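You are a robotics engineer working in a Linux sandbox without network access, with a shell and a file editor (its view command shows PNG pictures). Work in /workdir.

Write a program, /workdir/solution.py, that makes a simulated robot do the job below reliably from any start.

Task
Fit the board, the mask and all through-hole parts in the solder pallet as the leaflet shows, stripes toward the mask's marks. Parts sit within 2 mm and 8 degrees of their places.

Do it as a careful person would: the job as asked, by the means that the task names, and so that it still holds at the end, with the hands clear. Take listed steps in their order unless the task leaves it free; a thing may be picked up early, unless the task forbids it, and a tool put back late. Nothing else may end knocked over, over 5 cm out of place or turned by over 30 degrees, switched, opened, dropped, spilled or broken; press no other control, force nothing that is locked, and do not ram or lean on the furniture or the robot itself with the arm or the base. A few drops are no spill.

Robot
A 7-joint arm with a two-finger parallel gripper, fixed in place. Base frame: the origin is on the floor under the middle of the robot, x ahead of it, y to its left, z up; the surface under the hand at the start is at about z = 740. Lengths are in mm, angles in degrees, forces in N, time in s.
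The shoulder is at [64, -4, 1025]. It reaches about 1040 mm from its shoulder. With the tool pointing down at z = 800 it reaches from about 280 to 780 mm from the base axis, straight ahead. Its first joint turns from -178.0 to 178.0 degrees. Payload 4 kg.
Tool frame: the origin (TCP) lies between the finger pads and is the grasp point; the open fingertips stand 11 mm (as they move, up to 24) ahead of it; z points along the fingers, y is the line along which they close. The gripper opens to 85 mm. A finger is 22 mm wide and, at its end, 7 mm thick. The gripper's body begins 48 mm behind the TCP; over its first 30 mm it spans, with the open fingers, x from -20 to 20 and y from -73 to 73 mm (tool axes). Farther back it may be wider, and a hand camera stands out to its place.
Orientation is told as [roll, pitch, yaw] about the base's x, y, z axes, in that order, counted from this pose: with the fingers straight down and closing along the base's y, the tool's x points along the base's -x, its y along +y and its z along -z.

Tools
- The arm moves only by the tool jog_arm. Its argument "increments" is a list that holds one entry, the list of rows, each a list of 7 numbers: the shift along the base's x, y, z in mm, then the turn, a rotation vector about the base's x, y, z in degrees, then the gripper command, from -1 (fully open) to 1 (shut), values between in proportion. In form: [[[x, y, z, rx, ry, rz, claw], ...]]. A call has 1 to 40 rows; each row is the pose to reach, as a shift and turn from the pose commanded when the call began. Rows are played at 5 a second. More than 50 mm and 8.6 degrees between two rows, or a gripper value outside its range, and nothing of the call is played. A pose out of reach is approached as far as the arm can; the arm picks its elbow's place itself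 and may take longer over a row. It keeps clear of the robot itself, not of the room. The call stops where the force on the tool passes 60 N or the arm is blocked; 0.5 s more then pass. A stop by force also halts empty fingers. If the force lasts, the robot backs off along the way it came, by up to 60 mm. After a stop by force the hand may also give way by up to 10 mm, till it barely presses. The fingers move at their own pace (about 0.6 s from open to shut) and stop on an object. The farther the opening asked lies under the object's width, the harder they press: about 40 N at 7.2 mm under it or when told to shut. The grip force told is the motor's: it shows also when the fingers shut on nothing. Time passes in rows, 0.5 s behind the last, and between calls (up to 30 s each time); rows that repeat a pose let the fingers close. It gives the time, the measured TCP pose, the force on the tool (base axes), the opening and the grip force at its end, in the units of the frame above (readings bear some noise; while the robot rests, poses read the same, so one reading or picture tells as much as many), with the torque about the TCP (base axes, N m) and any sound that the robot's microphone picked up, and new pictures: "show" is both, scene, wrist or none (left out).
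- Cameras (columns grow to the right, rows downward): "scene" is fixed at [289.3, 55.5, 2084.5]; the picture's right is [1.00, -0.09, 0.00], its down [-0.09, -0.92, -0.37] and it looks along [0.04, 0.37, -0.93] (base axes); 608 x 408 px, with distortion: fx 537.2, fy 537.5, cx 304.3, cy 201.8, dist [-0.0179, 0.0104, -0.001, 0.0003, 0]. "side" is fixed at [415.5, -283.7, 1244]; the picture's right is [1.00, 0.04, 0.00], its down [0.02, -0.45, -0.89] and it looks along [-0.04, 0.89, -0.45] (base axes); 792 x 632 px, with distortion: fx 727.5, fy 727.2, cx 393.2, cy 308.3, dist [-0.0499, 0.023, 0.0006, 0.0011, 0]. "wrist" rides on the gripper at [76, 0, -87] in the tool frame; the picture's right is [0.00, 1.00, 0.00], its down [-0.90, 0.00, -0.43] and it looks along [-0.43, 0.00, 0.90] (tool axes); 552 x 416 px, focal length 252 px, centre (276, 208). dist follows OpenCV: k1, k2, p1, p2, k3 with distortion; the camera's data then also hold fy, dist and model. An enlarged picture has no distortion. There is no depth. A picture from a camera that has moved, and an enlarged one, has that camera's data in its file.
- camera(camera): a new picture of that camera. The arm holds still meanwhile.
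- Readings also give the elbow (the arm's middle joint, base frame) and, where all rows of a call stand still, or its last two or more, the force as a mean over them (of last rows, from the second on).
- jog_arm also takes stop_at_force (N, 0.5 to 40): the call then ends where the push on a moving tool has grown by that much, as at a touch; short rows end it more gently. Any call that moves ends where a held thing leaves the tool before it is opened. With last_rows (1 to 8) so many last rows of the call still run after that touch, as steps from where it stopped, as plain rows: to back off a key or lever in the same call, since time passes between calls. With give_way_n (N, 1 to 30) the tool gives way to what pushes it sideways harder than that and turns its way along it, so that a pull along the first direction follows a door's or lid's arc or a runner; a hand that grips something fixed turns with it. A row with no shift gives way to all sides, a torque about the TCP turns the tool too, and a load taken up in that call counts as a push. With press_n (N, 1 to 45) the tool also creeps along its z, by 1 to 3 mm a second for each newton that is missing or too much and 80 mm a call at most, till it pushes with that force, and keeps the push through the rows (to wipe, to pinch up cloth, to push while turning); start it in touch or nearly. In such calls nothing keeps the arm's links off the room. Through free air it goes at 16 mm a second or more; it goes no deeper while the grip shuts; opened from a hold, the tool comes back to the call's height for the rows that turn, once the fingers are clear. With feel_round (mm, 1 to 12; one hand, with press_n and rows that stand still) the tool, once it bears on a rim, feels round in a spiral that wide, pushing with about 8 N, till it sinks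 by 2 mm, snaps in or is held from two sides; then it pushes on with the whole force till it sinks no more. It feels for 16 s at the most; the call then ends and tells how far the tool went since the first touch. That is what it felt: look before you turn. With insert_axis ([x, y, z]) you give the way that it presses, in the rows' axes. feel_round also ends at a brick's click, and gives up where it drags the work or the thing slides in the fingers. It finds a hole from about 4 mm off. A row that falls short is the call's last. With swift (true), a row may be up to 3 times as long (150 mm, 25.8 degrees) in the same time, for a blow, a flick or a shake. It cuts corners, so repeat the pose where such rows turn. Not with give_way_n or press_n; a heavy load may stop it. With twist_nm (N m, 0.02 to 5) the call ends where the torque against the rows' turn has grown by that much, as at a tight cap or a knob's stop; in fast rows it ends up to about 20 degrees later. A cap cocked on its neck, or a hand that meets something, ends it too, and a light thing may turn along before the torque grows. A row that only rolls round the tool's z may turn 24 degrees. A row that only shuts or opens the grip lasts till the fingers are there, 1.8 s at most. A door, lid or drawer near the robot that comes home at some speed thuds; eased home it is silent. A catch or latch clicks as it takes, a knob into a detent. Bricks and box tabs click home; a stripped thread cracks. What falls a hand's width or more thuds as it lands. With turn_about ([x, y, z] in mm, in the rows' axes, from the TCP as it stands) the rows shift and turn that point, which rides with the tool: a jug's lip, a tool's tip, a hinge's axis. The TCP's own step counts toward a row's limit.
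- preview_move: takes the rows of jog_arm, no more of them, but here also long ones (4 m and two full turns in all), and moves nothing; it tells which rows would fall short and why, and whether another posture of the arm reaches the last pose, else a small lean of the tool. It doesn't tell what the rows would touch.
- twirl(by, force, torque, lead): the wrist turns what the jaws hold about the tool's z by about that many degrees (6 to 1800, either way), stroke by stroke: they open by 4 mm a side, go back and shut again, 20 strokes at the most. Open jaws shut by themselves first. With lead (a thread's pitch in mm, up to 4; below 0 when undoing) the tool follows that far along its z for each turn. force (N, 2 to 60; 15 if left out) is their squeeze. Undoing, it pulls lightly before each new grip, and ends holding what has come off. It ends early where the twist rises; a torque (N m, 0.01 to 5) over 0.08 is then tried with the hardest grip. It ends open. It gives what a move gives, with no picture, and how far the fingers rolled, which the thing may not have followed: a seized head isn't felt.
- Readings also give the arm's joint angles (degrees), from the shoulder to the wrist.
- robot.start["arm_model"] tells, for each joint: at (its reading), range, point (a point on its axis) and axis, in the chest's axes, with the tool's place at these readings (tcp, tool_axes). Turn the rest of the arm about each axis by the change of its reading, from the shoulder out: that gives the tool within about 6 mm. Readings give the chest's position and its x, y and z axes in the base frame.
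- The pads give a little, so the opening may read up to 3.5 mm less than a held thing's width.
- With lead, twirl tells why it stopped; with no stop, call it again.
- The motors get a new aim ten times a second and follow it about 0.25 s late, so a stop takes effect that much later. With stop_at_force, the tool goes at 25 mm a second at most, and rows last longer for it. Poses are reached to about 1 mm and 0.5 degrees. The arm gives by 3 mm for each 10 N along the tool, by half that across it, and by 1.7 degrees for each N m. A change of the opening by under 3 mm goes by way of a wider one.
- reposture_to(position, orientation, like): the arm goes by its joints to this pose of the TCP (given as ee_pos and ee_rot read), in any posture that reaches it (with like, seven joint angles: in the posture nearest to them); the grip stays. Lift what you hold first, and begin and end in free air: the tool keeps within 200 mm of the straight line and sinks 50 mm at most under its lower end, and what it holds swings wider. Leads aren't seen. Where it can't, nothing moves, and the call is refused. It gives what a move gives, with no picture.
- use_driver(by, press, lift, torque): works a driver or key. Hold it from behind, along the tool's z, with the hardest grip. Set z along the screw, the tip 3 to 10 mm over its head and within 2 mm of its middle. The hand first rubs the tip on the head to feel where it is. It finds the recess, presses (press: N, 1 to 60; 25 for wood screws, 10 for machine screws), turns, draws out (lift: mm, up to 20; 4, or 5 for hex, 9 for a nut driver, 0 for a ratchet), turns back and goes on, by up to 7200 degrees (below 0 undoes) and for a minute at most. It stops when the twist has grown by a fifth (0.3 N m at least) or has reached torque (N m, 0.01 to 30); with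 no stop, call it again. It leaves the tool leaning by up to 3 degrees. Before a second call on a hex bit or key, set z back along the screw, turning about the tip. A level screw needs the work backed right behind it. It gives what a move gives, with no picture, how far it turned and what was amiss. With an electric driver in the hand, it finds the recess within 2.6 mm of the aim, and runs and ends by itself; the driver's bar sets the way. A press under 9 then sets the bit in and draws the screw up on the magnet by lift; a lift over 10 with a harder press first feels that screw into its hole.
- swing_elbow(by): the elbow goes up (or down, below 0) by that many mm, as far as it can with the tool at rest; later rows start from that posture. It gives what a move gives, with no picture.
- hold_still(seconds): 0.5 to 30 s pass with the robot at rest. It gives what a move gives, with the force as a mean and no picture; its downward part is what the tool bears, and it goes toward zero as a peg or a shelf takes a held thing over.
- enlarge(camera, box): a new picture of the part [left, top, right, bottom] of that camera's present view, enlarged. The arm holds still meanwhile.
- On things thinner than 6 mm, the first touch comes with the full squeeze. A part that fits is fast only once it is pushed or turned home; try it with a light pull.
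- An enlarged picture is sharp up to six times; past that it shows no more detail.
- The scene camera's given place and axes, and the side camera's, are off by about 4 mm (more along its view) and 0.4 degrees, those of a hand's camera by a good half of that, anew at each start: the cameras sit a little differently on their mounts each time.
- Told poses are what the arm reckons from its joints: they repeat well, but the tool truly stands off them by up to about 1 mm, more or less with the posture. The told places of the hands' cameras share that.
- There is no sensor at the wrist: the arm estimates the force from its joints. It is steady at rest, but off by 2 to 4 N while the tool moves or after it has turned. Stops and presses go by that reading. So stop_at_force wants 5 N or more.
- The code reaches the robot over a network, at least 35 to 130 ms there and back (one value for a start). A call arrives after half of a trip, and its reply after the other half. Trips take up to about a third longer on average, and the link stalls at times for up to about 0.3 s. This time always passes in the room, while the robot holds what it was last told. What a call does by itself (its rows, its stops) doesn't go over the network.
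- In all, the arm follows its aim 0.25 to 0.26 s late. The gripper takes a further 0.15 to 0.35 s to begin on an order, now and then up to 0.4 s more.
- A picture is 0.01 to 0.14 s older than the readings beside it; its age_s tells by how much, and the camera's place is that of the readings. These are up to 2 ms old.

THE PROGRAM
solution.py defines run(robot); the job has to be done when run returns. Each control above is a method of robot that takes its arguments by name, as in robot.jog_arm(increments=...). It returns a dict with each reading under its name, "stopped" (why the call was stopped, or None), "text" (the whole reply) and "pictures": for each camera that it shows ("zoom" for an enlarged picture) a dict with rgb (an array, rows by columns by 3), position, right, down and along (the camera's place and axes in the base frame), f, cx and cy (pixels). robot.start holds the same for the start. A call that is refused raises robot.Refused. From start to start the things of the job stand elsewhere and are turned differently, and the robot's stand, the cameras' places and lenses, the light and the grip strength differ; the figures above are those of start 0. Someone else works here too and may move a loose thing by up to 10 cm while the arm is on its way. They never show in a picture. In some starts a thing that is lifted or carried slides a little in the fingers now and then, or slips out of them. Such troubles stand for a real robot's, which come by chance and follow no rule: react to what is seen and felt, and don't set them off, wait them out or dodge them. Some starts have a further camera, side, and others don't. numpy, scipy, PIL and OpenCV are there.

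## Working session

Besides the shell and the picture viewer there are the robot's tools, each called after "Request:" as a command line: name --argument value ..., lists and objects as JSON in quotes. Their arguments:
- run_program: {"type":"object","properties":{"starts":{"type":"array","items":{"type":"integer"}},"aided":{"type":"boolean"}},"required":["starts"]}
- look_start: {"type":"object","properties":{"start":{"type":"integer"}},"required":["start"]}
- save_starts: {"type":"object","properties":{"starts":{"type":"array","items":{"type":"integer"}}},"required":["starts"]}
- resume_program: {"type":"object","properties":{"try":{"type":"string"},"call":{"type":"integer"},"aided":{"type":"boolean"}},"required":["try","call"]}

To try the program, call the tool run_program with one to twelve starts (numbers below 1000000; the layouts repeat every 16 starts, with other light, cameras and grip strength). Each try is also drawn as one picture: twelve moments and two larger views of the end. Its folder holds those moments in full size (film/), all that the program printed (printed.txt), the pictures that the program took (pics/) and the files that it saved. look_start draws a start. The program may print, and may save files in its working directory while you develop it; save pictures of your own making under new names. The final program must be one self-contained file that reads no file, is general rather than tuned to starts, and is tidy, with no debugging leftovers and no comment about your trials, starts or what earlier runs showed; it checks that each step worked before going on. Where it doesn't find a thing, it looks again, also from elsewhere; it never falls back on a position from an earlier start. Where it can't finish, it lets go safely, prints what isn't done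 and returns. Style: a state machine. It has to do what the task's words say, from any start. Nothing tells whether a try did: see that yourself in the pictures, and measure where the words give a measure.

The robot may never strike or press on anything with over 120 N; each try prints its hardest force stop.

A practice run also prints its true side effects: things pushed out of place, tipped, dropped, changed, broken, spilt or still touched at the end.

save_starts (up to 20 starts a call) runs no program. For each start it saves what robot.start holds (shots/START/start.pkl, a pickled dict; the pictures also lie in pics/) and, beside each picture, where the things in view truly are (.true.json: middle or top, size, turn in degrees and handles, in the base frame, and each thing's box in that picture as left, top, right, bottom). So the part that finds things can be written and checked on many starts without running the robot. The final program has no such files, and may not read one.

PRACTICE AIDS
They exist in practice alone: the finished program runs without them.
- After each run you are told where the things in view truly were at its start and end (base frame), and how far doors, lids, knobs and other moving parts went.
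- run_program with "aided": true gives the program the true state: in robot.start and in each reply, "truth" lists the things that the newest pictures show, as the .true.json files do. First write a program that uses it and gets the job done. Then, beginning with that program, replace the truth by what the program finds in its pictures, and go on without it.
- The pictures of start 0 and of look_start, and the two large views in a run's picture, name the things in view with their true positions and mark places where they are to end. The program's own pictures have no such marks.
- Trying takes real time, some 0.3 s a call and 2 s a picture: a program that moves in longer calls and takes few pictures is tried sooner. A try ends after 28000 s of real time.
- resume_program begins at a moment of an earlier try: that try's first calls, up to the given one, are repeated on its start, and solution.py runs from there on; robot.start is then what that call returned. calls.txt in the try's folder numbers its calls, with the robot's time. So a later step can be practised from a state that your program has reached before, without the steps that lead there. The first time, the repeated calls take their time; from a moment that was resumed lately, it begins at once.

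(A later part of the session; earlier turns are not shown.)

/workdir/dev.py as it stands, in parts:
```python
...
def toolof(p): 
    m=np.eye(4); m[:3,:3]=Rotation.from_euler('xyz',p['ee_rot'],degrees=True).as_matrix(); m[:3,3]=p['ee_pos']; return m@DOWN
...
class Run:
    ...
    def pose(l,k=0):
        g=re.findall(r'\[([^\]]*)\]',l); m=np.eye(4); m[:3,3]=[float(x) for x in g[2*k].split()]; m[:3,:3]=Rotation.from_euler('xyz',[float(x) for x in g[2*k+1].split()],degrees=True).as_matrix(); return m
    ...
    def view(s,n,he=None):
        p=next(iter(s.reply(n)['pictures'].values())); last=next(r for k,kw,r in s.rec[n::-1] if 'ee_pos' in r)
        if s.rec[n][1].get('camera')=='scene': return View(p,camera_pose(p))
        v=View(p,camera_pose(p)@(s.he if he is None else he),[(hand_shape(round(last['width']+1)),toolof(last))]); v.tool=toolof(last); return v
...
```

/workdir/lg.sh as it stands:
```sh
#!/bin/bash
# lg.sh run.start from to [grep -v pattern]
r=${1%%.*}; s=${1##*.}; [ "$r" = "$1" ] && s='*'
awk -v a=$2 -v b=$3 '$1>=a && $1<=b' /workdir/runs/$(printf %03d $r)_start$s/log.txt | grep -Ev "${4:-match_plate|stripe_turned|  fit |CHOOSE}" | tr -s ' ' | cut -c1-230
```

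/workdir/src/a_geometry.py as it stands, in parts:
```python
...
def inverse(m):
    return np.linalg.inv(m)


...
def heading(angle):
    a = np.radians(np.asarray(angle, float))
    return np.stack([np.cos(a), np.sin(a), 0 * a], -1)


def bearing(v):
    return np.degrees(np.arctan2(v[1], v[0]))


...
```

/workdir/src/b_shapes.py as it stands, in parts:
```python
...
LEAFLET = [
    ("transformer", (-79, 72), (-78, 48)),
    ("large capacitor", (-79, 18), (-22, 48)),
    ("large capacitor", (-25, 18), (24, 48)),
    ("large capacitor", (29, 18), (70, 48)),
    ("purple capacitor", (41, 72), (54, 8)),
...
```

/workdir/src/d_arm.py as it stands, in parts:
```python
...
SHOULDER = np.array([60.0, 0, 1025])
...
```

```bash
cd /workdir; ./lg.sh 12.15 88 101; echo; ./lg.sh 12.11 221 226; echo; ./lg.sh 12.8 47 54; echo; ./lg.sh 11.7 27 31; ./lg.sh 11.7 34 38;  echo; ./lg.sh 12.8 195 208
```

```text
 89 in_hand large capacitor = [350.9 685.74 798.62] [ -0.71 -0.06 -36.37] slid [-1.38 0.43 0.69] [-0.07 -0.92 0.05] 
 90 track_pallet large capacitor = True 
 90 == INSERT 3 large capacitor t 149.1
 91 jog 5 [ 0.2 0.6 1. 0.7 -0.5 0. 1. ] -> [348.7, 682.4, 838.3] [0.1, 16.0, -126.4] F [-1.4, -0.8, -0.8] w 24.9 j7 -20 t 151.1 
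 92 jog 9 [ -0. 0.1 -33.2 0. 0. -0. 1. ] 14 -> [348.9, 683.1, 804.7] [0.1, 16.0, -126.4] F [-0.6, -0.9, 2.1] w 24.9 j7 -20 t 153.4 
 93 jog 11 [ 0. 0. -17. -0. -0. 0. 1.] 18 -> [348.6, 682.8, 794.5] [0.1, 16.2, -126.5] F [-1.0, -4.8, 7.8] w 24.9 j7 -21 t 156.1 
 93 height_left = 4.51 
 93 == COAX 3 large capacitor t 156.1
 93 height_left = 4.51 
 94 jog 2 [0 0 0 0 0 0 1] -> [347.9, 682.6, 789.9] [0.1, 16.3, -127.4] F [2.1, -7.1, 6.6] w 24.9 j7 -22 t 172.9 
 94 !! None {'the tool went since the first touch': [-0.8, -0.2, -4.7]}
 94 height_left = -0.09 
 94 == RELEASE 3 large capacitor t 172.9
 95 jog 3 [ 0. 0. 0. -0. -0. 0. 1.] -> [348.0, 682.6, 789.9] [0.0, 16.3, -127.5] F [1.9, -7.4, 6.6] w 24.9 j7 -22 t 174.0 
 96 jog 4 [ 0. 0. 0. -0. -0. 0. 0.3] -> [347.9, 682.5, 790.1] [0.0, 16.3, -127.5] F [2.1, -0.9, -2.3] w 29.3 j7 -22 t 176.2 
 97 jog 7 [ 0. 0. 32.6 -0. -0. 0. 0.3] -> [345.3, 685.2, 816.7] [-0.4, 16.0, -126.6] F [2.0, 0.7, -2.2] w 29.3 j7 -20 t 178.2 
 97 == VERIFY 3 large capacitor t 178.2
 99 track_pallet = True 
100 sits large capacitor = True 
100 == APPROACH 4 large capacitor t 178.2
100 choose_grip large capacitor = Grip [ 0. -5.2 37.41] [ 0. 15. -90.] 25 37 
101 jog 15 [ 138.5 -325.1 -0.1 -1. 0.8 8.2 0.1] -> [483.9, 360.5, 816.5] [-0.4, 14.9, -118.6] F [1.8, 2.4, -0.5] w 37.2 j7 15 t 182.2 
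101 == GIVE_UP 4 large capacitor t 182.2

221 jog 10 [ 0.2 -1. -36.4 -0. -0. 0.1 0.1] 14 -> [538.0, 285.6, 783.9] [0.1, -0.1, -140.5] F [1.8, -1.6, 0.3] w 37.9 j7 13 t 349.4 
222 confirm film capacitor = True 
223 jog 4 [ 0. 0. 0. -0. 0. -0. 1.] -> [538.0, 285.7, 784.0] [0.1, -0.1, -140.5] F [1.7, -1.8, 0.4] w 25.9 j7 13 t 351.4 
223 == CARRY 10 film capacitor t 351.4
224 jog 5 [ 0. 0. 8. -0. 0. -0. 1.] -> [537.9, 285.5, 791.6] [0.1, -0.1, -140.5] F [1.0, -1.8, -0.2] w 25.9 j7 13 t 353.0 
225 jog 22 [-256.9 322.7 42.3 -0.1 0. -4.6 1. ] -> [517.4, 311.2, 834.6] [0.1, -0.1, -140.8] F [-0.2, -1.7, 1.0] w 0.0 j7 9 t 355.2 stopped in row 8: the held thing left the tool; the commanded pose is now the measured one 
225 !! stopped in row 8: the held thing left the tool; the commanded pose is now the measured one {'stopped in row 8': 'the held thing left the tool; the commanded pose is now the measured one'}
225 == AFTER_SLIP 10 film capacitor t 355.2
226 jog 4 [ 0. 0. 20. 0. -0. -0. 1.] -> [518.4, 309.9, 854.8] [0.1, -0.1, -140.9] F [0.8, -1.5, 1.6] w 0.0 j7 8 t 356.6 
226 == LOCATE 10 film capacitor t 356.6
226 == SEARCH 10 film capacitor t 356.6

 47 jog 5 [0. 0. 8. 0. 0. 0. 1.] -> [158.7, 855.7, 780.6] [0.3, 40.1, -132.2] F [-3.2, -2.0, -3.9] w 29.9 j7 -51 t 92.1 
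 48 jog 22 [ 136. -306.7 49.4 0. -0.3 3. 1. ] -> [294.6, 549.3, 831.2] [0.7, 40.0, -129.4] F [-3.4, -2.4, -2.8] w 29.9 j7 -32 t 97.2 
 49 jog 2 [0. 0. 0. 0. 0. 0. 1.] -> [294.8, 549.4, 831.5] [0.2, 40.3, -129.2] F [-2.7, -2.8, -3.0] w 29.9 j7 -32 t 98.2 
 49 == ALIGN 1 mask t 98.2
 50 in_hand mask = [289.44 561.24 796.45] [ 0.23 0.19 -39.35] slid [-0.05 0.15 0.1 ] [ 0.22 0.16 -0.07] 
 51 track_pallet mask = True 
 51 == INSERT 1 mask t 98.2
 52 jog 8 [40.7 50.5 0. -0.2 0. -0.3 1. ] -> [335.5, 599.2, 830.6] [0.4, 40.2, -129.5] F [-2.6, -2.3, -3.6] w 29.9 j7 -31 t 100.8 
 53 jog 9 [ -0. 0.1 -30.2 -0. 0. -0. 1. ] 14 -> [335.6, 599.8, 800.6] [0.4, 40.2, -129.5] F [1.2, 0.6, -1.8] w 29.9 j7 -31 t 103.3 
 54 jog 11 [ 0. 0. -17. 0. 0. 0. 1.] 18 -> [335.1, 599.1, 789.8] [0.3, 40.5, -129.6] F [-3.7, -3.7, 7.4] w 29.9 j7 -31 t 106.1 
 54 height_left = 4.10 
 54 == COAX 1 mask t 106.1
 54 height_left = 4.10 
 54 == CARRY 1 mask t 106.1

 27 in_hand board = [286.03 589.16 795.94] [ 0.1 -0.27 -54.82] slid [-0.16 0.06 0.03] [-0.17 0.11 0.02] 
 28 track_pallet board = True 
 28 == INSERT 0 board t 58.0
 29 jog 8 [53.2 37.9 0.1 0.1 0.2 0.1 1. ] -> [322.5, 653.5, 828.9] [-0.2, 20.2, -144.3] F [-0.6, -0.2, -1.4] w 29.9 j7 -28 t 60.4 
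 30 jog 9 [ 0. 0.1 -31.2 -0. 0. -0. 1. ] 14 -> [323.2, 654.4, 797.5] [-0.3, 20.2, -144.3] F [1.0, 0.1, 0.1] w 29.9 j7 -28 t 62.7 
 31 jog 11 [ 0. 0. -17. 0. -0. 0. 1.] 18 -> [322.0, 653.8, 787.9] [0.0, 20.5, -144.5] F [-4.6, -6.1, 11.0] w 29.9 j7 -28 t 65.5 
 31 height_left = 5.63 
 31 == COAX 0 board t 65.5
 31 height_left = 5.63 
 31 == CARRY 0 board t 65.5
 34 in_hand board = [287.36 590.23 796.33] [ 2.63 -0.11 -54.5 ] slid [ 0.11 -0.12 0.06] [-0.01 2.22 -0.06] 
 35 track_pallet board = True 
 35 == INSERT 0 board t 69.6
 36 jog 8 [53.2 37.7 -0.4 -1.4 2.2 -0.1 1. ] -> [323.1, 653.7, 828.1] [-0.4, 17.8, -144.7] F [-1.1, -0.1, -0.8] w 29.9 j7 -27 t 72.3 
 37 jog 9 [ 0.1 0.3 -30.8 -0. -0.1 0. 1. ] 14 -> [322.9, 654.6, 797.6] [-0.4, 17.7, -144.7] F [0.1, -0.1, -1.2] w 29.9 j7 -27 t 74.7 
 38 jog 11 [ 0. 0. -17. -0. 0. 0. 1.] 18 -> [323.4, 654.5, 782.8] [-0.2, 17.9, -144.6] F [0.2, -2.6, 2.9] w 29.9 j7 -28 t 77.4 
 38 height_left = 0.23 
 38 == RELEASE 0 board t 77.4

195 confirm ring choke = True 
195 == GRASP 8 ring choke t 320.2
196 jog 10 [ 0.1 -0.4 -37.7 0. 0. -0.1 0. ] 14 -> [608.9, 462.1, 783.8] [0.1, 10.1, -139.7] F [0.9, 0.1, 3.6] w 40.7 j7 -3 t 323.0 
197 confirm ring choke = True 
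198 jog 4 [ 0. 0. 0. 0. -0. -0. 1.] -> [608.9, 462.3, 784.2] [0.1, 10.1, -139.7] F [1.3, 0.1, 4.2] w 28.8 j7 -3 t 325.0 
198 == CARRY 8 ring choke t 325.0
199 jog 5 [ 0. 0. 8. 0. -0. -0. 1.] -> [608.9, 462.3, 791.7] [0.1, 10.1, -139.7] F [2.1, -2.4, 0.1] w 28.8 j7 -3 t 326.6 
200 jog 22 [-334. 202.8 43.2 -0. -0.1 9.9 1. ] -> [274.1, 665.5, 834.9] [0.1, 10.0, -129.7] F [0.7, 1.5, 2.2] w 28.8 j7 -28 t 331.7 
201 jog 4 [-2.4 1.5 -0. 0. -0. 0.1 1. ] -> [272.4, 666.4, 834.8] [0.1, 10.0, -129.7] F [-0.6, 1.1, 0.8] w 28.8 j7 -28 t 333.1 
201 == ALIGN 8 ring choke t 333.1
203 in_hand ring choke = [274.79 667.84 796.82] [ 1.76 -0.2 -40.08] slid [-1.79 1.08 2.15] [-0.27 1.85 0.36] 
204 track_pallet ring choke = True 
204 == INSERT 8 ring choke t 333.1
205 jog 5 [-0.2 1.7 2.6 -1.3 1.3 0.3 1. ] -> [272.0, 667.5, 838.2] [-0.3, 8.5, -129.3] F [0.5, -0.4, 1.0] w 28.8 j7 -27 t 335.5 
206 jog 9 [ -0. 0.1 -33.9 -0.1 0. -0. 1. ] 14 -> [272.3, 668.4, 804.2] [-0.3, 8.5, -129.3] F [0.1, 1.2, 0.0] w 28.8 j7 -27 t 338.0 
207 jog 11 [ 0. 0. -17. -0. 0. 0. 1.] 18 -> [271.3, 668.4, 792.9] [-0.5, 8.5, -129.2] F [-3.4, -6.0, 9.1] w 28.8 j7 -27 t 340.8 
207 height_left = 3.86 
207 == COAX 8 ring choke t 340.8
207 height_left = 3.86 
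208 jog 2 [0 0 0 0 0 0 1] -> [271.1, 666.6, 787.2] [-0.6, 9.6, -130.1] F [1.6, 0.2, 0.2] w 28.8 j7 -29 t 342.9 stopped in row 2: it sank and bears again, or is held from two sides; the commanded pose is now the measured one 
208 !! stopped in row 2: it sank and bears again, or is held from two sides; the commanded pose is now the measured one {'the tool went since the first touch': [-0.1, -1.5, -5.8], 'stopped in row 2': 'it sank and bears again, or i
208 height_left = -1.80 
208 == RELEASE 8 ring choke t 342.9
```

```bash
cd /workdir; cat > t10.py <<'E'
from dev import *
rows=[]
for k in ['11.%d'%i for i in range(3,8)]+['12.%d'%i for i in range(8,16)]:
    r=Run(k)
    for i,l in enumerate(r.log):
        if ' fit mask' in l or ' fit pallet' in l: M=r.pose(l); ismask='mask' in l
        if 'in_hand' in l and 'None' not in l: A=r.pose(l); est=np.array([float(x) for q in re.findall(r'\[([^\]]*)\]',l)[2:4] for x in q.split()])
        m=re.match(r'\s*(\d+) == INSERT (\d+)',l)
        if m:
            n,j=int(m[1]),int(m[2]); T0=r.view(n).tool
            goal=M@pose((*LEAFLET[j-2][2],0)) if j>1 else M@pose((10+1.6*j)*Z)
            held=inverse(T0)@A; out=heading(bearing(goal[:3,3]-SHOULDER)); B=np.array([out,np.cross(Z,out),Z])
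            c=[q for q in range(n+1,n+6) if r.rec[q][1].get('stop_at_force')]
            e=[B@((toolof(r.rec[q][2])@held)[:3,3]-goal[:3,3]) for q in (c[0]-1,c[0],c[1])]
            rows.append(np.r_[j,abs(est[0])+abs(est[4]),e[0][:2],e[1][:2],e[2],B@r.rec[c[1]][2]['force']])
R=np.array(rows); u=R[(R[:,1]<.5)]
for name,x in (('plates',u[u[:,0]<2]),('parts',u[u[:,0]>1])):
    print(name,len(x)); print(x.mean(0)); print(x.std(0)); print(x[x[:,8]>1.7])
for j in range(17): x=u[(u[:,0]==j)&(u[:,8]<1.7)]; print(len(x),x.mean(0))
E
python3 t10.py
```

```text
plates 20
[ 0.5   0.25 -0.03 -0.15  0.18  0.01  0.32 -0.05  0.67 -1.13  0.02  3.3 ]
[0.5  0.12 0.26 0.28 0.37 0.33 0.3  0.23 1.45 2.07 1.18 2.4 ]
[[ 0.    0.27 -0.29 -0.06  0.86 -0.3  -0.25  0.42  5.64 -7.44  1.72 11.  ]
 [ 1.    0.21 -0.32 -0.39  0.27 -0.24 -0.37 -0.08  4.11 -4.88  1.89  7.4 ]]
parts 144
[ 8.51  0.03  0.04  0.    0.   -0.04  0.3  -0.01  0.8  -1.45 -0.08  4.19]
[4.44 0.05 0.31 0.32 0.27 0.26 0.25 0.25 0.33 1.18 0.96 1.18]
[[16.    0.04 -0.26 -0.12  0.12  0.24  0.96 -0.14  2.28 -3.01 -0.39  5.7 ]]
9 [ 0.    0.23  0.1  -0.09  0.18  0.06  0.48 -0.13  0.29 -0.51  0.04  2.29]
9 [ 1.    0.26 -0.1  -0.19  0.09  0.02  0.31 -0.02  0.12 -0.63 -0.4   3.  ]
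13 [ 2.    0.1   0.01  0.23  0.1  -0.07  0.4  -0.02  0.96 -1.35  0.23  3.39]
11 [ 3.    0.04  0.12  0.03  0.02 -0.09  0.4  -0.13  0.95 -1.18 -0.26  3.6 ]
12 [ 4.    0.03  0.09  0.06 -0.04 -0.1   0.37  0.02  0.89 -2.02 -0.18  4.36]
12 [ 5.    0.04  0.17 -0.13  0.   -0.07  0.28  0.09  0.9  -1.7   0.55  5.07]
9 [ 6.    0.03  0.22  0.08 -0.21  0.08  0.14  0.11  0.82 -1.17 -0.16  4.22]
11 [ 7.    0.02 -0.12 -0.02 -0.03  0.01  0.15  0.04  0.7  -1.82 -0.48  4.64]
6 [ 8.    0.02  0.02  0.01 -0.11 -0.11  0.24 -0.04  0.79 -1.43  0.35  3.8 ]
7 [ 9.    0.07 -0.03 -0.02  0.08 -0.03  0.3   0.04  0.7  -1.55 -0.04  3.79]
6 [10.    0.01 -0.15 -0.03 -0.09  0.14  0.3  -0.07  0.73 -1.08 -0.18  3.6 ]
12 [11.    0.02  0.01 -0.06  0.04  0.    0.29  0.01  0.63 -1.24 -0.5   3.56]
9 [12.    0.02 -0.1   0.12 -0.06  0.03  0.27 -0.01  0.67 -1.48  0.02  4.89]
12 [13.    0.01 -0.03 -0.04  0.03 -0.19  0.27  0.1   0.68 -1.54  0.12  4.53]
7 [14.    0.03 -0.02 -0.07  0.14  0.02  0.51 -0.05  0.72 -1.14 -0.28  4.53]
9 [15.    0.02  0.05  0.01  0.13 -0.09  0.25 -0.15  0.79 -1.46 -0.19  4.39]
7 [16.    0.03  0.36 -0.21 -0.06 -0.05  0.33 -0.19  0.71 -0.83 -0.16  4.09]
```

```bash
cd /workdir && wc -l src/*.py && cat src/a_geometry.py src/b_shapes.py
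```

```text
  101 src/a_geometry.py
  346 src/b_shapes.py
  262 src/c_vision.py
  198 src/d_arm.py
   99 src/e_grips.py
  203 src/f_bench.py
  184 src/g_job.py
   85 src/z_dev.py
 1478 total
"""Fits the power board, its placing mask and the through-hole parts in the solder pallet.

Lengths are in mm and angles in degrees. A pose is a 4 x 4 matrix. A thing's own frame has its
origin in the middle of its underside, x along its length and z up.
"""
from dataclasses import dataclass
from functools import lru_cache
from itertools import product

import cv2
import numpy as np
from scipy.optimize import least_squares
from scipy.spatial.transform import Rotation

# ---------------------------------------------------------------- poses

X, Y, Z = np.eye(3)


def pose(shift=(0, 0, 0), turn=(0, 0, 0)):
    m = np.eye(4)
    m[:3, :3] = cv2.Rodrigues(np.radians(np.asarray(turn, float)))[0]
    m[:3, 3] = shift
    return m


def inverse(m):
    return np.linalg.inv(m)


def apply(m, points):
    return np.asarray(points, float) @ m[:3, :3].T + m[:3, 3]


def turn_of(m):
    return Rotation.from_matrix(m[:3, :3]).as_rotvec(degrees=True)


def yaw_of(m):
    return np.degrees(np.arctan2(m[1, 0] - m[0, 1], m[0, 0] + m[1, 1]))


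def tilt_of(m):
    return np.degrees(np.arccos(np.clip(m[2, 2], -1, 1)))


def levelled(m, z=None):
    return pose((m[0, 3], m[1, 3], m[2, 3] if z is None else z), yaw_of(m) * Z)


def raised(m, by):
    return pose(by * Z) @ m


def turned(m, turn, about):
    """The pose turned about a point; both are told in the frame that the pose is told in."""
    return pose(about, turn) @ pose(-np.asarray(about)) @ m


def between(a, b, part):
    return pose(part * (b - a)[:3, 3]) @ a @ pose(turn=part * turn_of(inverse(a) @ b))


def apart(a, b):
    """Distance and angle between two poses."""
    return norm(a[:3, 3] - b[:3, 3]), norm(turn_of(inverse(a) @ b))


def wrapped(angle, period=360):
    return (angle + period / 2) % period - period / 2


def norm(v):
    return np.linalg.norm(v, axis=-1)


def unit(v):
    return v / np.maximum(norm(v), 1e-9)[..., None]


def dot(a, b):
    return (a * b).sum(-1)


def heading(angle):
    a = np.radians(np.asarray(angle, float))
    return np.stack([np.cos(a), np.sin(a), 0 * a], -1)


def bearing(v):
    return np.degrees(np.arctan2(v[1], v[0]))


def spread(half, step):
    n = int(round(half / step))
    return np.arange(-n, n + 1) * float(step)


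def lattice(*axes):
    return np.stack(np.meshgrid(*axes, indexing="ij"), -1).reshape(-1, len(axes))


# ---------------------------------------------------------------- what the things look like

BENCH, WHITE, BLACK, SLATE = (105, 140, 180), (228, 226, 224), (38, 38, 40), (72, 72, 76)
GREEN, BEIGE, YELLOW, RED = (60, 145, 105), (222, 188, 122), (222, 186, 45), (232, 90, 60)
BLUE, PURPLE, GREY, COPPER = (52, 105, 165), (92, 48, 118), (135, 137, 140), (115, 78, 35)
METAL = (175, 175, 175)


class Shape:
    """A thing's edges, coloured surface spots and solids, in its own frame.

    An edge sample holds: point, tangent, the direction midway between its two faces' normals,
    half the angle between these, the radius of its rounding, and its weight as a crease.
    """

    def __init__(self, size, colour, step):
        self.size, self.colour = np.array(size, float), colour
        self.middle = self.size[2] / 2 * Z
        self.step = step
        self.edges = np.zeros((0, 12))
        self.spots = np.zeros((0, 9))
        self.solids = []
        self.plan = []
        self.handle = None
        self.pins = np.zeros((0, 3))
        self.stripe = None
        self.round = False

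    def add_edges(self, points, tangents, outward, half, radius, crease):
        n = len(points)
        columns = [np.broadcast_to(v, (n, 3)) for v in (points, tangents, outward)]
        rest = np.tile([np.radians(half), radius, crease], (n, 1))
        self.edges = np.vstack([self.edges, np.hstack(columns + [rest])])

    def add_spots(self, points, normals, colour):
        columns = [np.broadcast_to(v, (len(points), 3)) for v in (points, normals, colour)]
        self.spots = np.vstack([self.spots, np.hstack(columns)])

    def line(self, a, b, outward, half=0, radius=0, crease=1):
        a, b = np.array(a, float), np.array(b, float)
        n = max(1, int(round(norm(b - a) / self.step)))
        points = a + (b - a) * ((np.arange(n) + 0.75) / (n + 0.5))[:, None]
        self.add_edges(points, unit(b - a), unit(outward), half, radius, crease)

    def circle(self, x, y, z, r, slope=90, half=0, radius=0, crease=1):
        n = max(8, int(2 * np.pi * r / self.step))
        out = heading(np.arange(n) * 360 / n)
        outward = out * np.cos(np.radians(slope)) + Z * np.sin(np.radians(slope))
        self.add_edges((x, y, z) + r * out, np.cross(Z, out), outward, half, radius, crease)

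    def frame(self, x, y, z, length, width, slope=90, half=0, crease=1):
        for out in (X, Y, -X, -Y):
            middle = (x, y, z) + out * (length / 2, width / 2, 0)
            along = np.cross(Z, out) * (length / 2, width / 2, 0)
            outward = out * np.cos(np.radians(slope)) + Z * np.sin(np.radians(slope))
            self.line(middle - along, middle + along, outward, half, 0, crease)

    def patch(self, middle, size):
        counts = np.maximum(1, np.round(np.array(size) / (2 * self.step))).astype(int)
        return middle + lattice(*[((np.arange(n) + 1) / (n + 1) - 0.5) * s
                                  for n, s in zip(counts, size)])

    def erase(self, x, y, z, length, width):
        inside = abs(self.spots[:, :3] - (x, y, z)) < (length / 2 + 1, width / 2 + 1, 1)
        self.spots = self.spots[~inside.all(1)]

    def mark(self, x, y, z, length, width, colour):
        self.frame(x, y, z, length, width)
        self.erase(x, y, z, length, width)
        points = self.patch((x, y, z), (length, width, 0))
        self.add_spots(points, Z, colour)
        self.plan.append((x, y, length, width, False, colour))
        return points, colour

    def block(self, x, y, z, size, colour, radius=0, crease=0.4, feet=True):
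        half = np.array(size) / 2
        middle = np.array([x, y, z + half[2]])
        for i, j, k in ((0, 1, 2), (1, 2, 0), (2, 0, 1)):
            along, u, v = np.eye(3)[[i, j, k]]
            for s, t in product((-1, 1), repeat=2):
                out = s * u + t * v
                if feet or out[2] >= 0:
                    at, run = middle + out * (half - radius), along * (half - radius)
                    self.line(at - run, at + run, out, 45, radius, crease)
            for s in (-1, 1):
                self.add_spots(self.patch(middle + s * along * half, (u + v) * size), s * along, colour)
        self.solids.append((middle, half, False))
        self.plan.append((x, y, size[0], size[1], False, colour))
        return self.solids[-1]

    def pinned(self, places):
        self.pins = np.array([(x, y, -PIN) for x, y in places])
        return self

    def skin(self, step):
        """Points all over the solids and at the pins' ends."""
        points = [self.pins]
        for middle, half, is_round in self.solids:
            cube = lattice(*[np.linspace(-1, 1, min(int(2 * h / step) + 2, 12)) for h in half])
            cube = cube[abs(cube).max(1) == 1]
            if is_round:
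                cube[:, :2] /= np.maximum(norm(cube[:, :2]), 1)[:, None]
            points.append(middle + half * cube)
        return np.vstack(points)

    def top_view(self, pixel, margin=14):
        """The thing on the bench, seen from above: rows run along y, columns along x."""
        cells = 2 * np.ceil((self.size[:2] / 2 + margin) / pixel).astype(int) + 1
        x, y = np.meshgrid(*[(np.arange(3 * n) - (3 * n - 1) / 2) * pixel / 3 for n in cells])
        image = np.empty(x.shape + (3,), np.float32)
        image[:] = BENCH
        for cx, cy, length, width, is_round, colour in self.plan:
            u, v = abs(x - cx) / (length / 2), abs(y - cy) / (width / 2)
            image[(np.hypot(u, v) if is_round else np.maximum(u, v)) < 1] = colour
        return cv2.resize(image, tuple(map(int, cells)), interpolation=cv2.INTER_AREA)

    def distance(self, points):
        """How far these points lie outside the solids (below zero: inside)."""
        nearest = np.full(points.shape[:-1], np.inf)
        for middle, half, is_round in self.solids:
            d = abs(points - middle)
            d = np.stack([norm(d[..., :2]), d[..., 2]], -1) - half[1:] if is_round else d - half
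            nearest = np.minimum(nearest, norm(np.maximum(d, 0)) + np.minimum(d.max(-1), 0))
        return nearest

    def hides(self, points, eye, margin):
        """Which of the points lie behind a solid, grown by the margin, as seen from the eye."""
        hidden = np.zeros(len(points), bool)
        ray = eye - points + 1e-9
        for middle, half, is_round in self.solids:
            start, grown = points - middle, np.maximum(half + margin, 0.05)
            a, b = (-grown - start) / ray, (grown - start) / ray
            enter, leave = np.minimum(a, b).max(1), np.maximum(a, b).min(1)
            if is_round:
                speed = dot(ray[:, :2], ray[:, :2])
                nearest = -dot(start[:, :2], ray[:, :2]) / speed
                miss = norm(start[:, :2] + nearest[:, None] * ray[:, :2])
                chord = np.sqrt(np.maximum(grown[0] ** 2 - miss ** 2, 0) / speed)
                enter, leave = np.maximum(enter, nearest - chord), np.minimum(leave, nearest + chord)
            hidden |= np.maximum(enter, 0) < np.minimum(leave, 1)
        return hidden


PIN = 3.8
PALLET_TOP, BOARD_TOP, MASK_TOP, TRAY_TOP, GUIDES = 10.0, 1.6, 8.0, 9.0, 13.5
HEAT_SINK = (-32, 8)

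# The leaflet's steps 4 to 10: kind of part, its slot in the tray, its window in the mask.
LEAFLET = [
    ("transformer", (-79, 72), (-78, 48)),
    ("large capacitor", (-79, 18), (-22, 48)),
    ("large capacitor", (-25, 18), (24, 48)),
    ("large capacitor", (29, 18), (70, 48)),
    ("purple capacitor", (41, 72), (54, 8)),
    ("purple capacitor", (83, 72), (88, 8)),
    ("ring choke", (-11, 72), (-80, 8)),
    ("film capacitor", (81, 18), (-84, -25)),
    ("film capacitor", (81, -24), (-42, -25)),
    ("relay", (-79, -24), (0, -25)),
    ("relay", (-25, -24), (84, -25)),
    ("relay", (29, -24), (42, -25)),
    ("screw terminal", (-79, -64), (-42, -59)),
    ("screw terminal", (-25, -64), (0, -59)),
    ("screw terminal", (29, -64), (42, -59)),
]


def box_part(size, colour, radius):
    shape = Shape(size, colour, 1.2)
    shape.handle = shape.block(0, 0, 0, size, colour, radius, 0.15)
    return shape


def transformer():
    shape = box_part((41, 35, 30), BLUE, 1.5)
    shape.stripe = shape.mark(0, 8.1, 30.1, 34.4, 13.3, WHITE)
    return shape.pinned([(-15, -12.5), (15, -12.5), (-10, 12.5), (10, 12.5)])


def relay():
    shape = box_part((29, 15, 22), BLACK, 0.8)
    shape.erase(2, 0, 22, 18, 8)
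    shape.stripe = shape.mark(-11, 0, 22.1, 4.4, 13.3, WHITE)
    return shape.pinned(product((-12, 12), (-4, 4)))


def screw_terminal():
    shape = box_part((23, 13, 20), GREY, 0.8)
    shape.erase(0, 1, 20, 22, 4)
    shape.stripe = shape.mark(0, -4.9, 20.2, 22.7, 2.4, RED)
    front = shape.spots[:, 4] < -0.5
    shape.spots = shape.spots[~(front & (abs(shape.spots[:, 2] - 12) < 5))]
    for x in (-7.5, 0, 7.5):
        shape.circle(x, 1.4, 20.5, 2.5, crease=0.3)
        shape.frame(x, 1.4, 20.5, 4.5, 0.8, crease=0.5)
        shape.add_spots([(x, -6.5, 11), (x, -6.5, 13)], -Y, BLACK)
    return shape.pinned([(-7.5, 0), (7.5, 0)])


def capacitor(radius, height, lid, colour, pitch):
    shape = Shape((2 * radius, 2 * radius, height), colour, 1.2)
    shape.round, shape.lid = True, lid
    shape.handle = (shape.middle, shape.size / 2, True)
    shape.solids.append(shape.handle)
    shape.circle(0, 0, height - 1.6, radius - 1.6, 45, 45, 1.6, 0)
    shape.circle(0, 0, 1.6, radius - 1.6, -45, 45, 1.6, 0)
    shape.circle(0, 0, 3.6, radius, 0, crease=0.2)
    shape.circle(0, 0, height + 0.1, lid)
    for out in (X, Y, -X, -Y):
        shape.line(4 * Z, (height - 2) * Z, out, 45, radius, 0)
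    for angle in range(0, 360, 20):
        out, shade = heading(angle), WHITE if abs(angle - 180) < 30 else colour
        shape.add_spots(radius * out + np.linspace(5, height - 3, 6)[:, None] * Z, out, shade)
        shape.add_spots([(lid + 1.2) * out + height * Z], Z, shade)
        shape.add_spots([0.7 * lid * heading(angle + 7) + height * Z], Z, METAL)
    return shape.pinned([(-pitch / 2, 0), (pitch / 2, 0)])


def ring_choke():
    shape = Shape((30, 18, 33.5), COPPER, 1.2)
    shape.block(0, 0, 0, (30, 18, 8), BLACK, 0.8)
    hub = 19 * Z
    out = heading(np.arange(-20, 201, 10))[:, [0, 2, 1]]
    bare = (abs(out[:, 0]) < 0.3)[:, None]
    shape.add_edges(hub + np.where(bare, 9.2, 10) * out, np.cross(Y, out), out, 89, 4.6, 0)
    for normal in (out, unit(out + 2 * Y), unit(out - 2 * Y)):
        shape.add_spots(hub + 10 * out + 4.5 * normal, normal, np.where(bare, (55, 115, 65), COPPER))
    shape.solids += [(hub, np.array(half), False) for half in ((14, 3, 4), (10, 4.5, 10), (4, 3, 14))]
    shape.handle = (15 * Z, np.array([14.4, 5, 7]), False)
    return shape.pinned(product((-10, 10), (-6, 6)))


PARTS = {
    "transformer": transformer(),
    "large capacitor": capacitor(12.5, 36, 9.55, BLACK, 10),
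    "purple capacitor": capacitor(9, 28, 6.05, PURPLE, 7.5),
    "ring choke": ring_choke(),
    "film capacitor": box_part((26, 12, 21), YELLOW, 1.2).pinned([(-10, 0), (10, 0)]),
    "relay": relay(),
    "screw terminal": screw_terminal(),
}


def pallet():
    shape = Shape((270, 190, PALLET_TOP), SLATE, 2.5)
    top = PALLET_TOP
    shape.plan += [(0, 0, 270, 190, False, SLATE), (0, 3, 196, 132, False, BENCH)]
    shape.frame(0, 3, top, 195.8, 131.8, 135, 45, 0.7)
    shape.stripe = shape.mark(-100.2, -89, top, 34.8, 8.4, YELLOW)
    for s, inner in ((-1, 63), (1, 69)):
        shape.line((-120, 95 * s, top), (120, 95 * s, top), s * Y + Z, 45, 0, 0)
        shape.solids.append((np.array([0, s * (95 + inner) / 2, top / 2]),
                             np.array([135, (95 - inner) / 2, top / 2]), False))
        shape.solids.append((np.array([116.5 * s, 0, top / 2]), np.array([18.5, 95, top / 2]), False))
        shape.block(129.2 * s, 0, top, (9.6, 187, 9.2), WHITE, 0.5, 0, feet=False)
        for t in (-1, 1):
            x, y, z = 117.3 * s, 82.3 * t, top + GUIDES
            shape.line((x, 54 * t, z), (x, 75 * t, z), s * X + Z, 45, 0, 0)
            shape.line((88 * s, y, z), (x, y, z), t * Y + Z, 45, 0, 0)
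            for cx, cy, length, width in ((113.8, 64.3, 7, 22), (102.6, 78.8, 29.4, 7)):
                shape.plan.append((cx * s, cy * t, length, width, False, WHITE))
                shape.solids.append((np.array([cx * s, cy * t, top + GUIDES / 2]),
                                     np.array([length, width, GUIDES]) / 2, False))
    return shape


def board():
    shape = Shape((220, 150, BOARD_TOP), GREEN, 2.5)
    shape.block(0, 0, 0, shape.size, GREEN, 0, 0.5, feet=False)
    shape.stripe = shape.mark(-90, -67.5, BOARD_TOP + 0.1, 13, 9, YELLOW)
    for fin in spread(14, 14 / 3):
        for side in (-1, 1):
            for a, b in ((-8, -2.5), (2.5, 8)):
                x = HEAT_SINK[0] + fin + side
                shape.line((x, HEAT_SINK[1] + a, 27.6), (x, HEAT_SINK[1] + b, 27.6), Z + side * X, 45, 0, 0)
    shape.handle = (np.array([*HEAT_SINK, 14.6]), np.array([15, 8, 13]), False)
    shape.solids.append(shape.handle)
    shape.plan.append((*HEAT_SINK, 30, 16, False, METAL))
    return shape


def mask():
    shape = Shape((220, 150, MASK_TOP), BEIGE, 2.5)
    top = MASK_TOP
    shape.block(0, 0, 0, shape.size, BEIGE, 0, 0.5, feet=False)
    shape.plan.append((*HEAT_SINK, 34, 20, False, BENCH))
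    for kind, _, (x, y) in LEAFLET:
        part = PARTS[kind]
        length, width = part.size[:2]
        shape.plan.append((x, y, length, width, part.round, BENCH))
        shape.erase(x, y, top, length + 5, width + 5)
        if part.round:
            shape.circle(x, y, top, length / 2 + 2.3, crease=0.6)
        else:
            shape.frame(x, y, top, length + 4.6, width + 4.6, crease=0.6)
        if part.round or kind == "relay":
            shape.mark(x - length / 2 - 4.6, y, top + 0.1, 3.2, 9.2, WHITE)
        if kind == "screw terminal":
            shape.mark(x, -70.4, top + 0.1, 21, 3, RED)
    shape.handle = shape.block(12, 8, top, (30, 11, 20), BLACK, 1.5, 0, feet=False)
    return shape


def tray():
    shape = Shape((230, 210, TRAY_TOP), WHITE, 2.5)
    shape.block(0, 0, 0, shape.size, WHITE, 0, 0.7, feet=False)
    for kind, (x, y), _ in LEAFLET:
        part = PARTS[kind]
        shape.plan.append((x, y, *part.size[:2] + 4, part.round, (part.spots[:, 6:].mean(0) + WHITE) / 2))
    return shape


PLATES = {"pallet": pallet(), "board": board(), "mask": mask(), "tray": tray()}

# ---------------------------------------------------------------- the hand

OPEN = 85.0
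DOWN = np.diag([-1.0, 1, -1, 1])
CAMERA_BODY = ((66, -16, -120), (104, 16, -88))


def fingertip(opening):
    """How far the fingertips stand ahead of the TCP."""
    return np.sqrt(57.15 ** 2 - (opening / 2 - 5.3) ** 2) - 32.6


@lru_cache(None)
def hand_shape(opening, *extras):
    """The gripper as boxes in the tool frame."""
    tip, y = fingertip(opening), opening / 2
    boxes = [((-20, -40, -100), (20, 40, -49)), ((-38, -38, -300), (38, 38, -98)),
             ((-54, -22, -124), (-30, 22, -82)), *extras]
    for s in (-1, 1):
        for half, inner, outer, front, back in ((11, 0, 7, 0, 38), (7.5, 7, 12.3, 6.5, 9), (7.5, 7, 13.4, 9, 40),
                                                (14, 0, 14, 39, 58), (14, 14, 32, 44, 60), (20, -5, 42, 60, 80)):
            boxes.append(((-half, s * (y + inner), tip - back), (half, s * min(y + outer, 76), tip - front)))
        boxes.append(((-14, s * 20, -90), (14, s * 74, -55)))
    shape = Shape((0, 0, 0), BLACK, 1)
    shape.solids = [((a + b) / 2, abs(a - b) / 2, False) for a, b in np.array(boxes, float)]
    return shape


@lru_cache(None)
def hand_skin(opening):
    return hand_shape(opening, CAMERA_BODY).skin(3.5)
```

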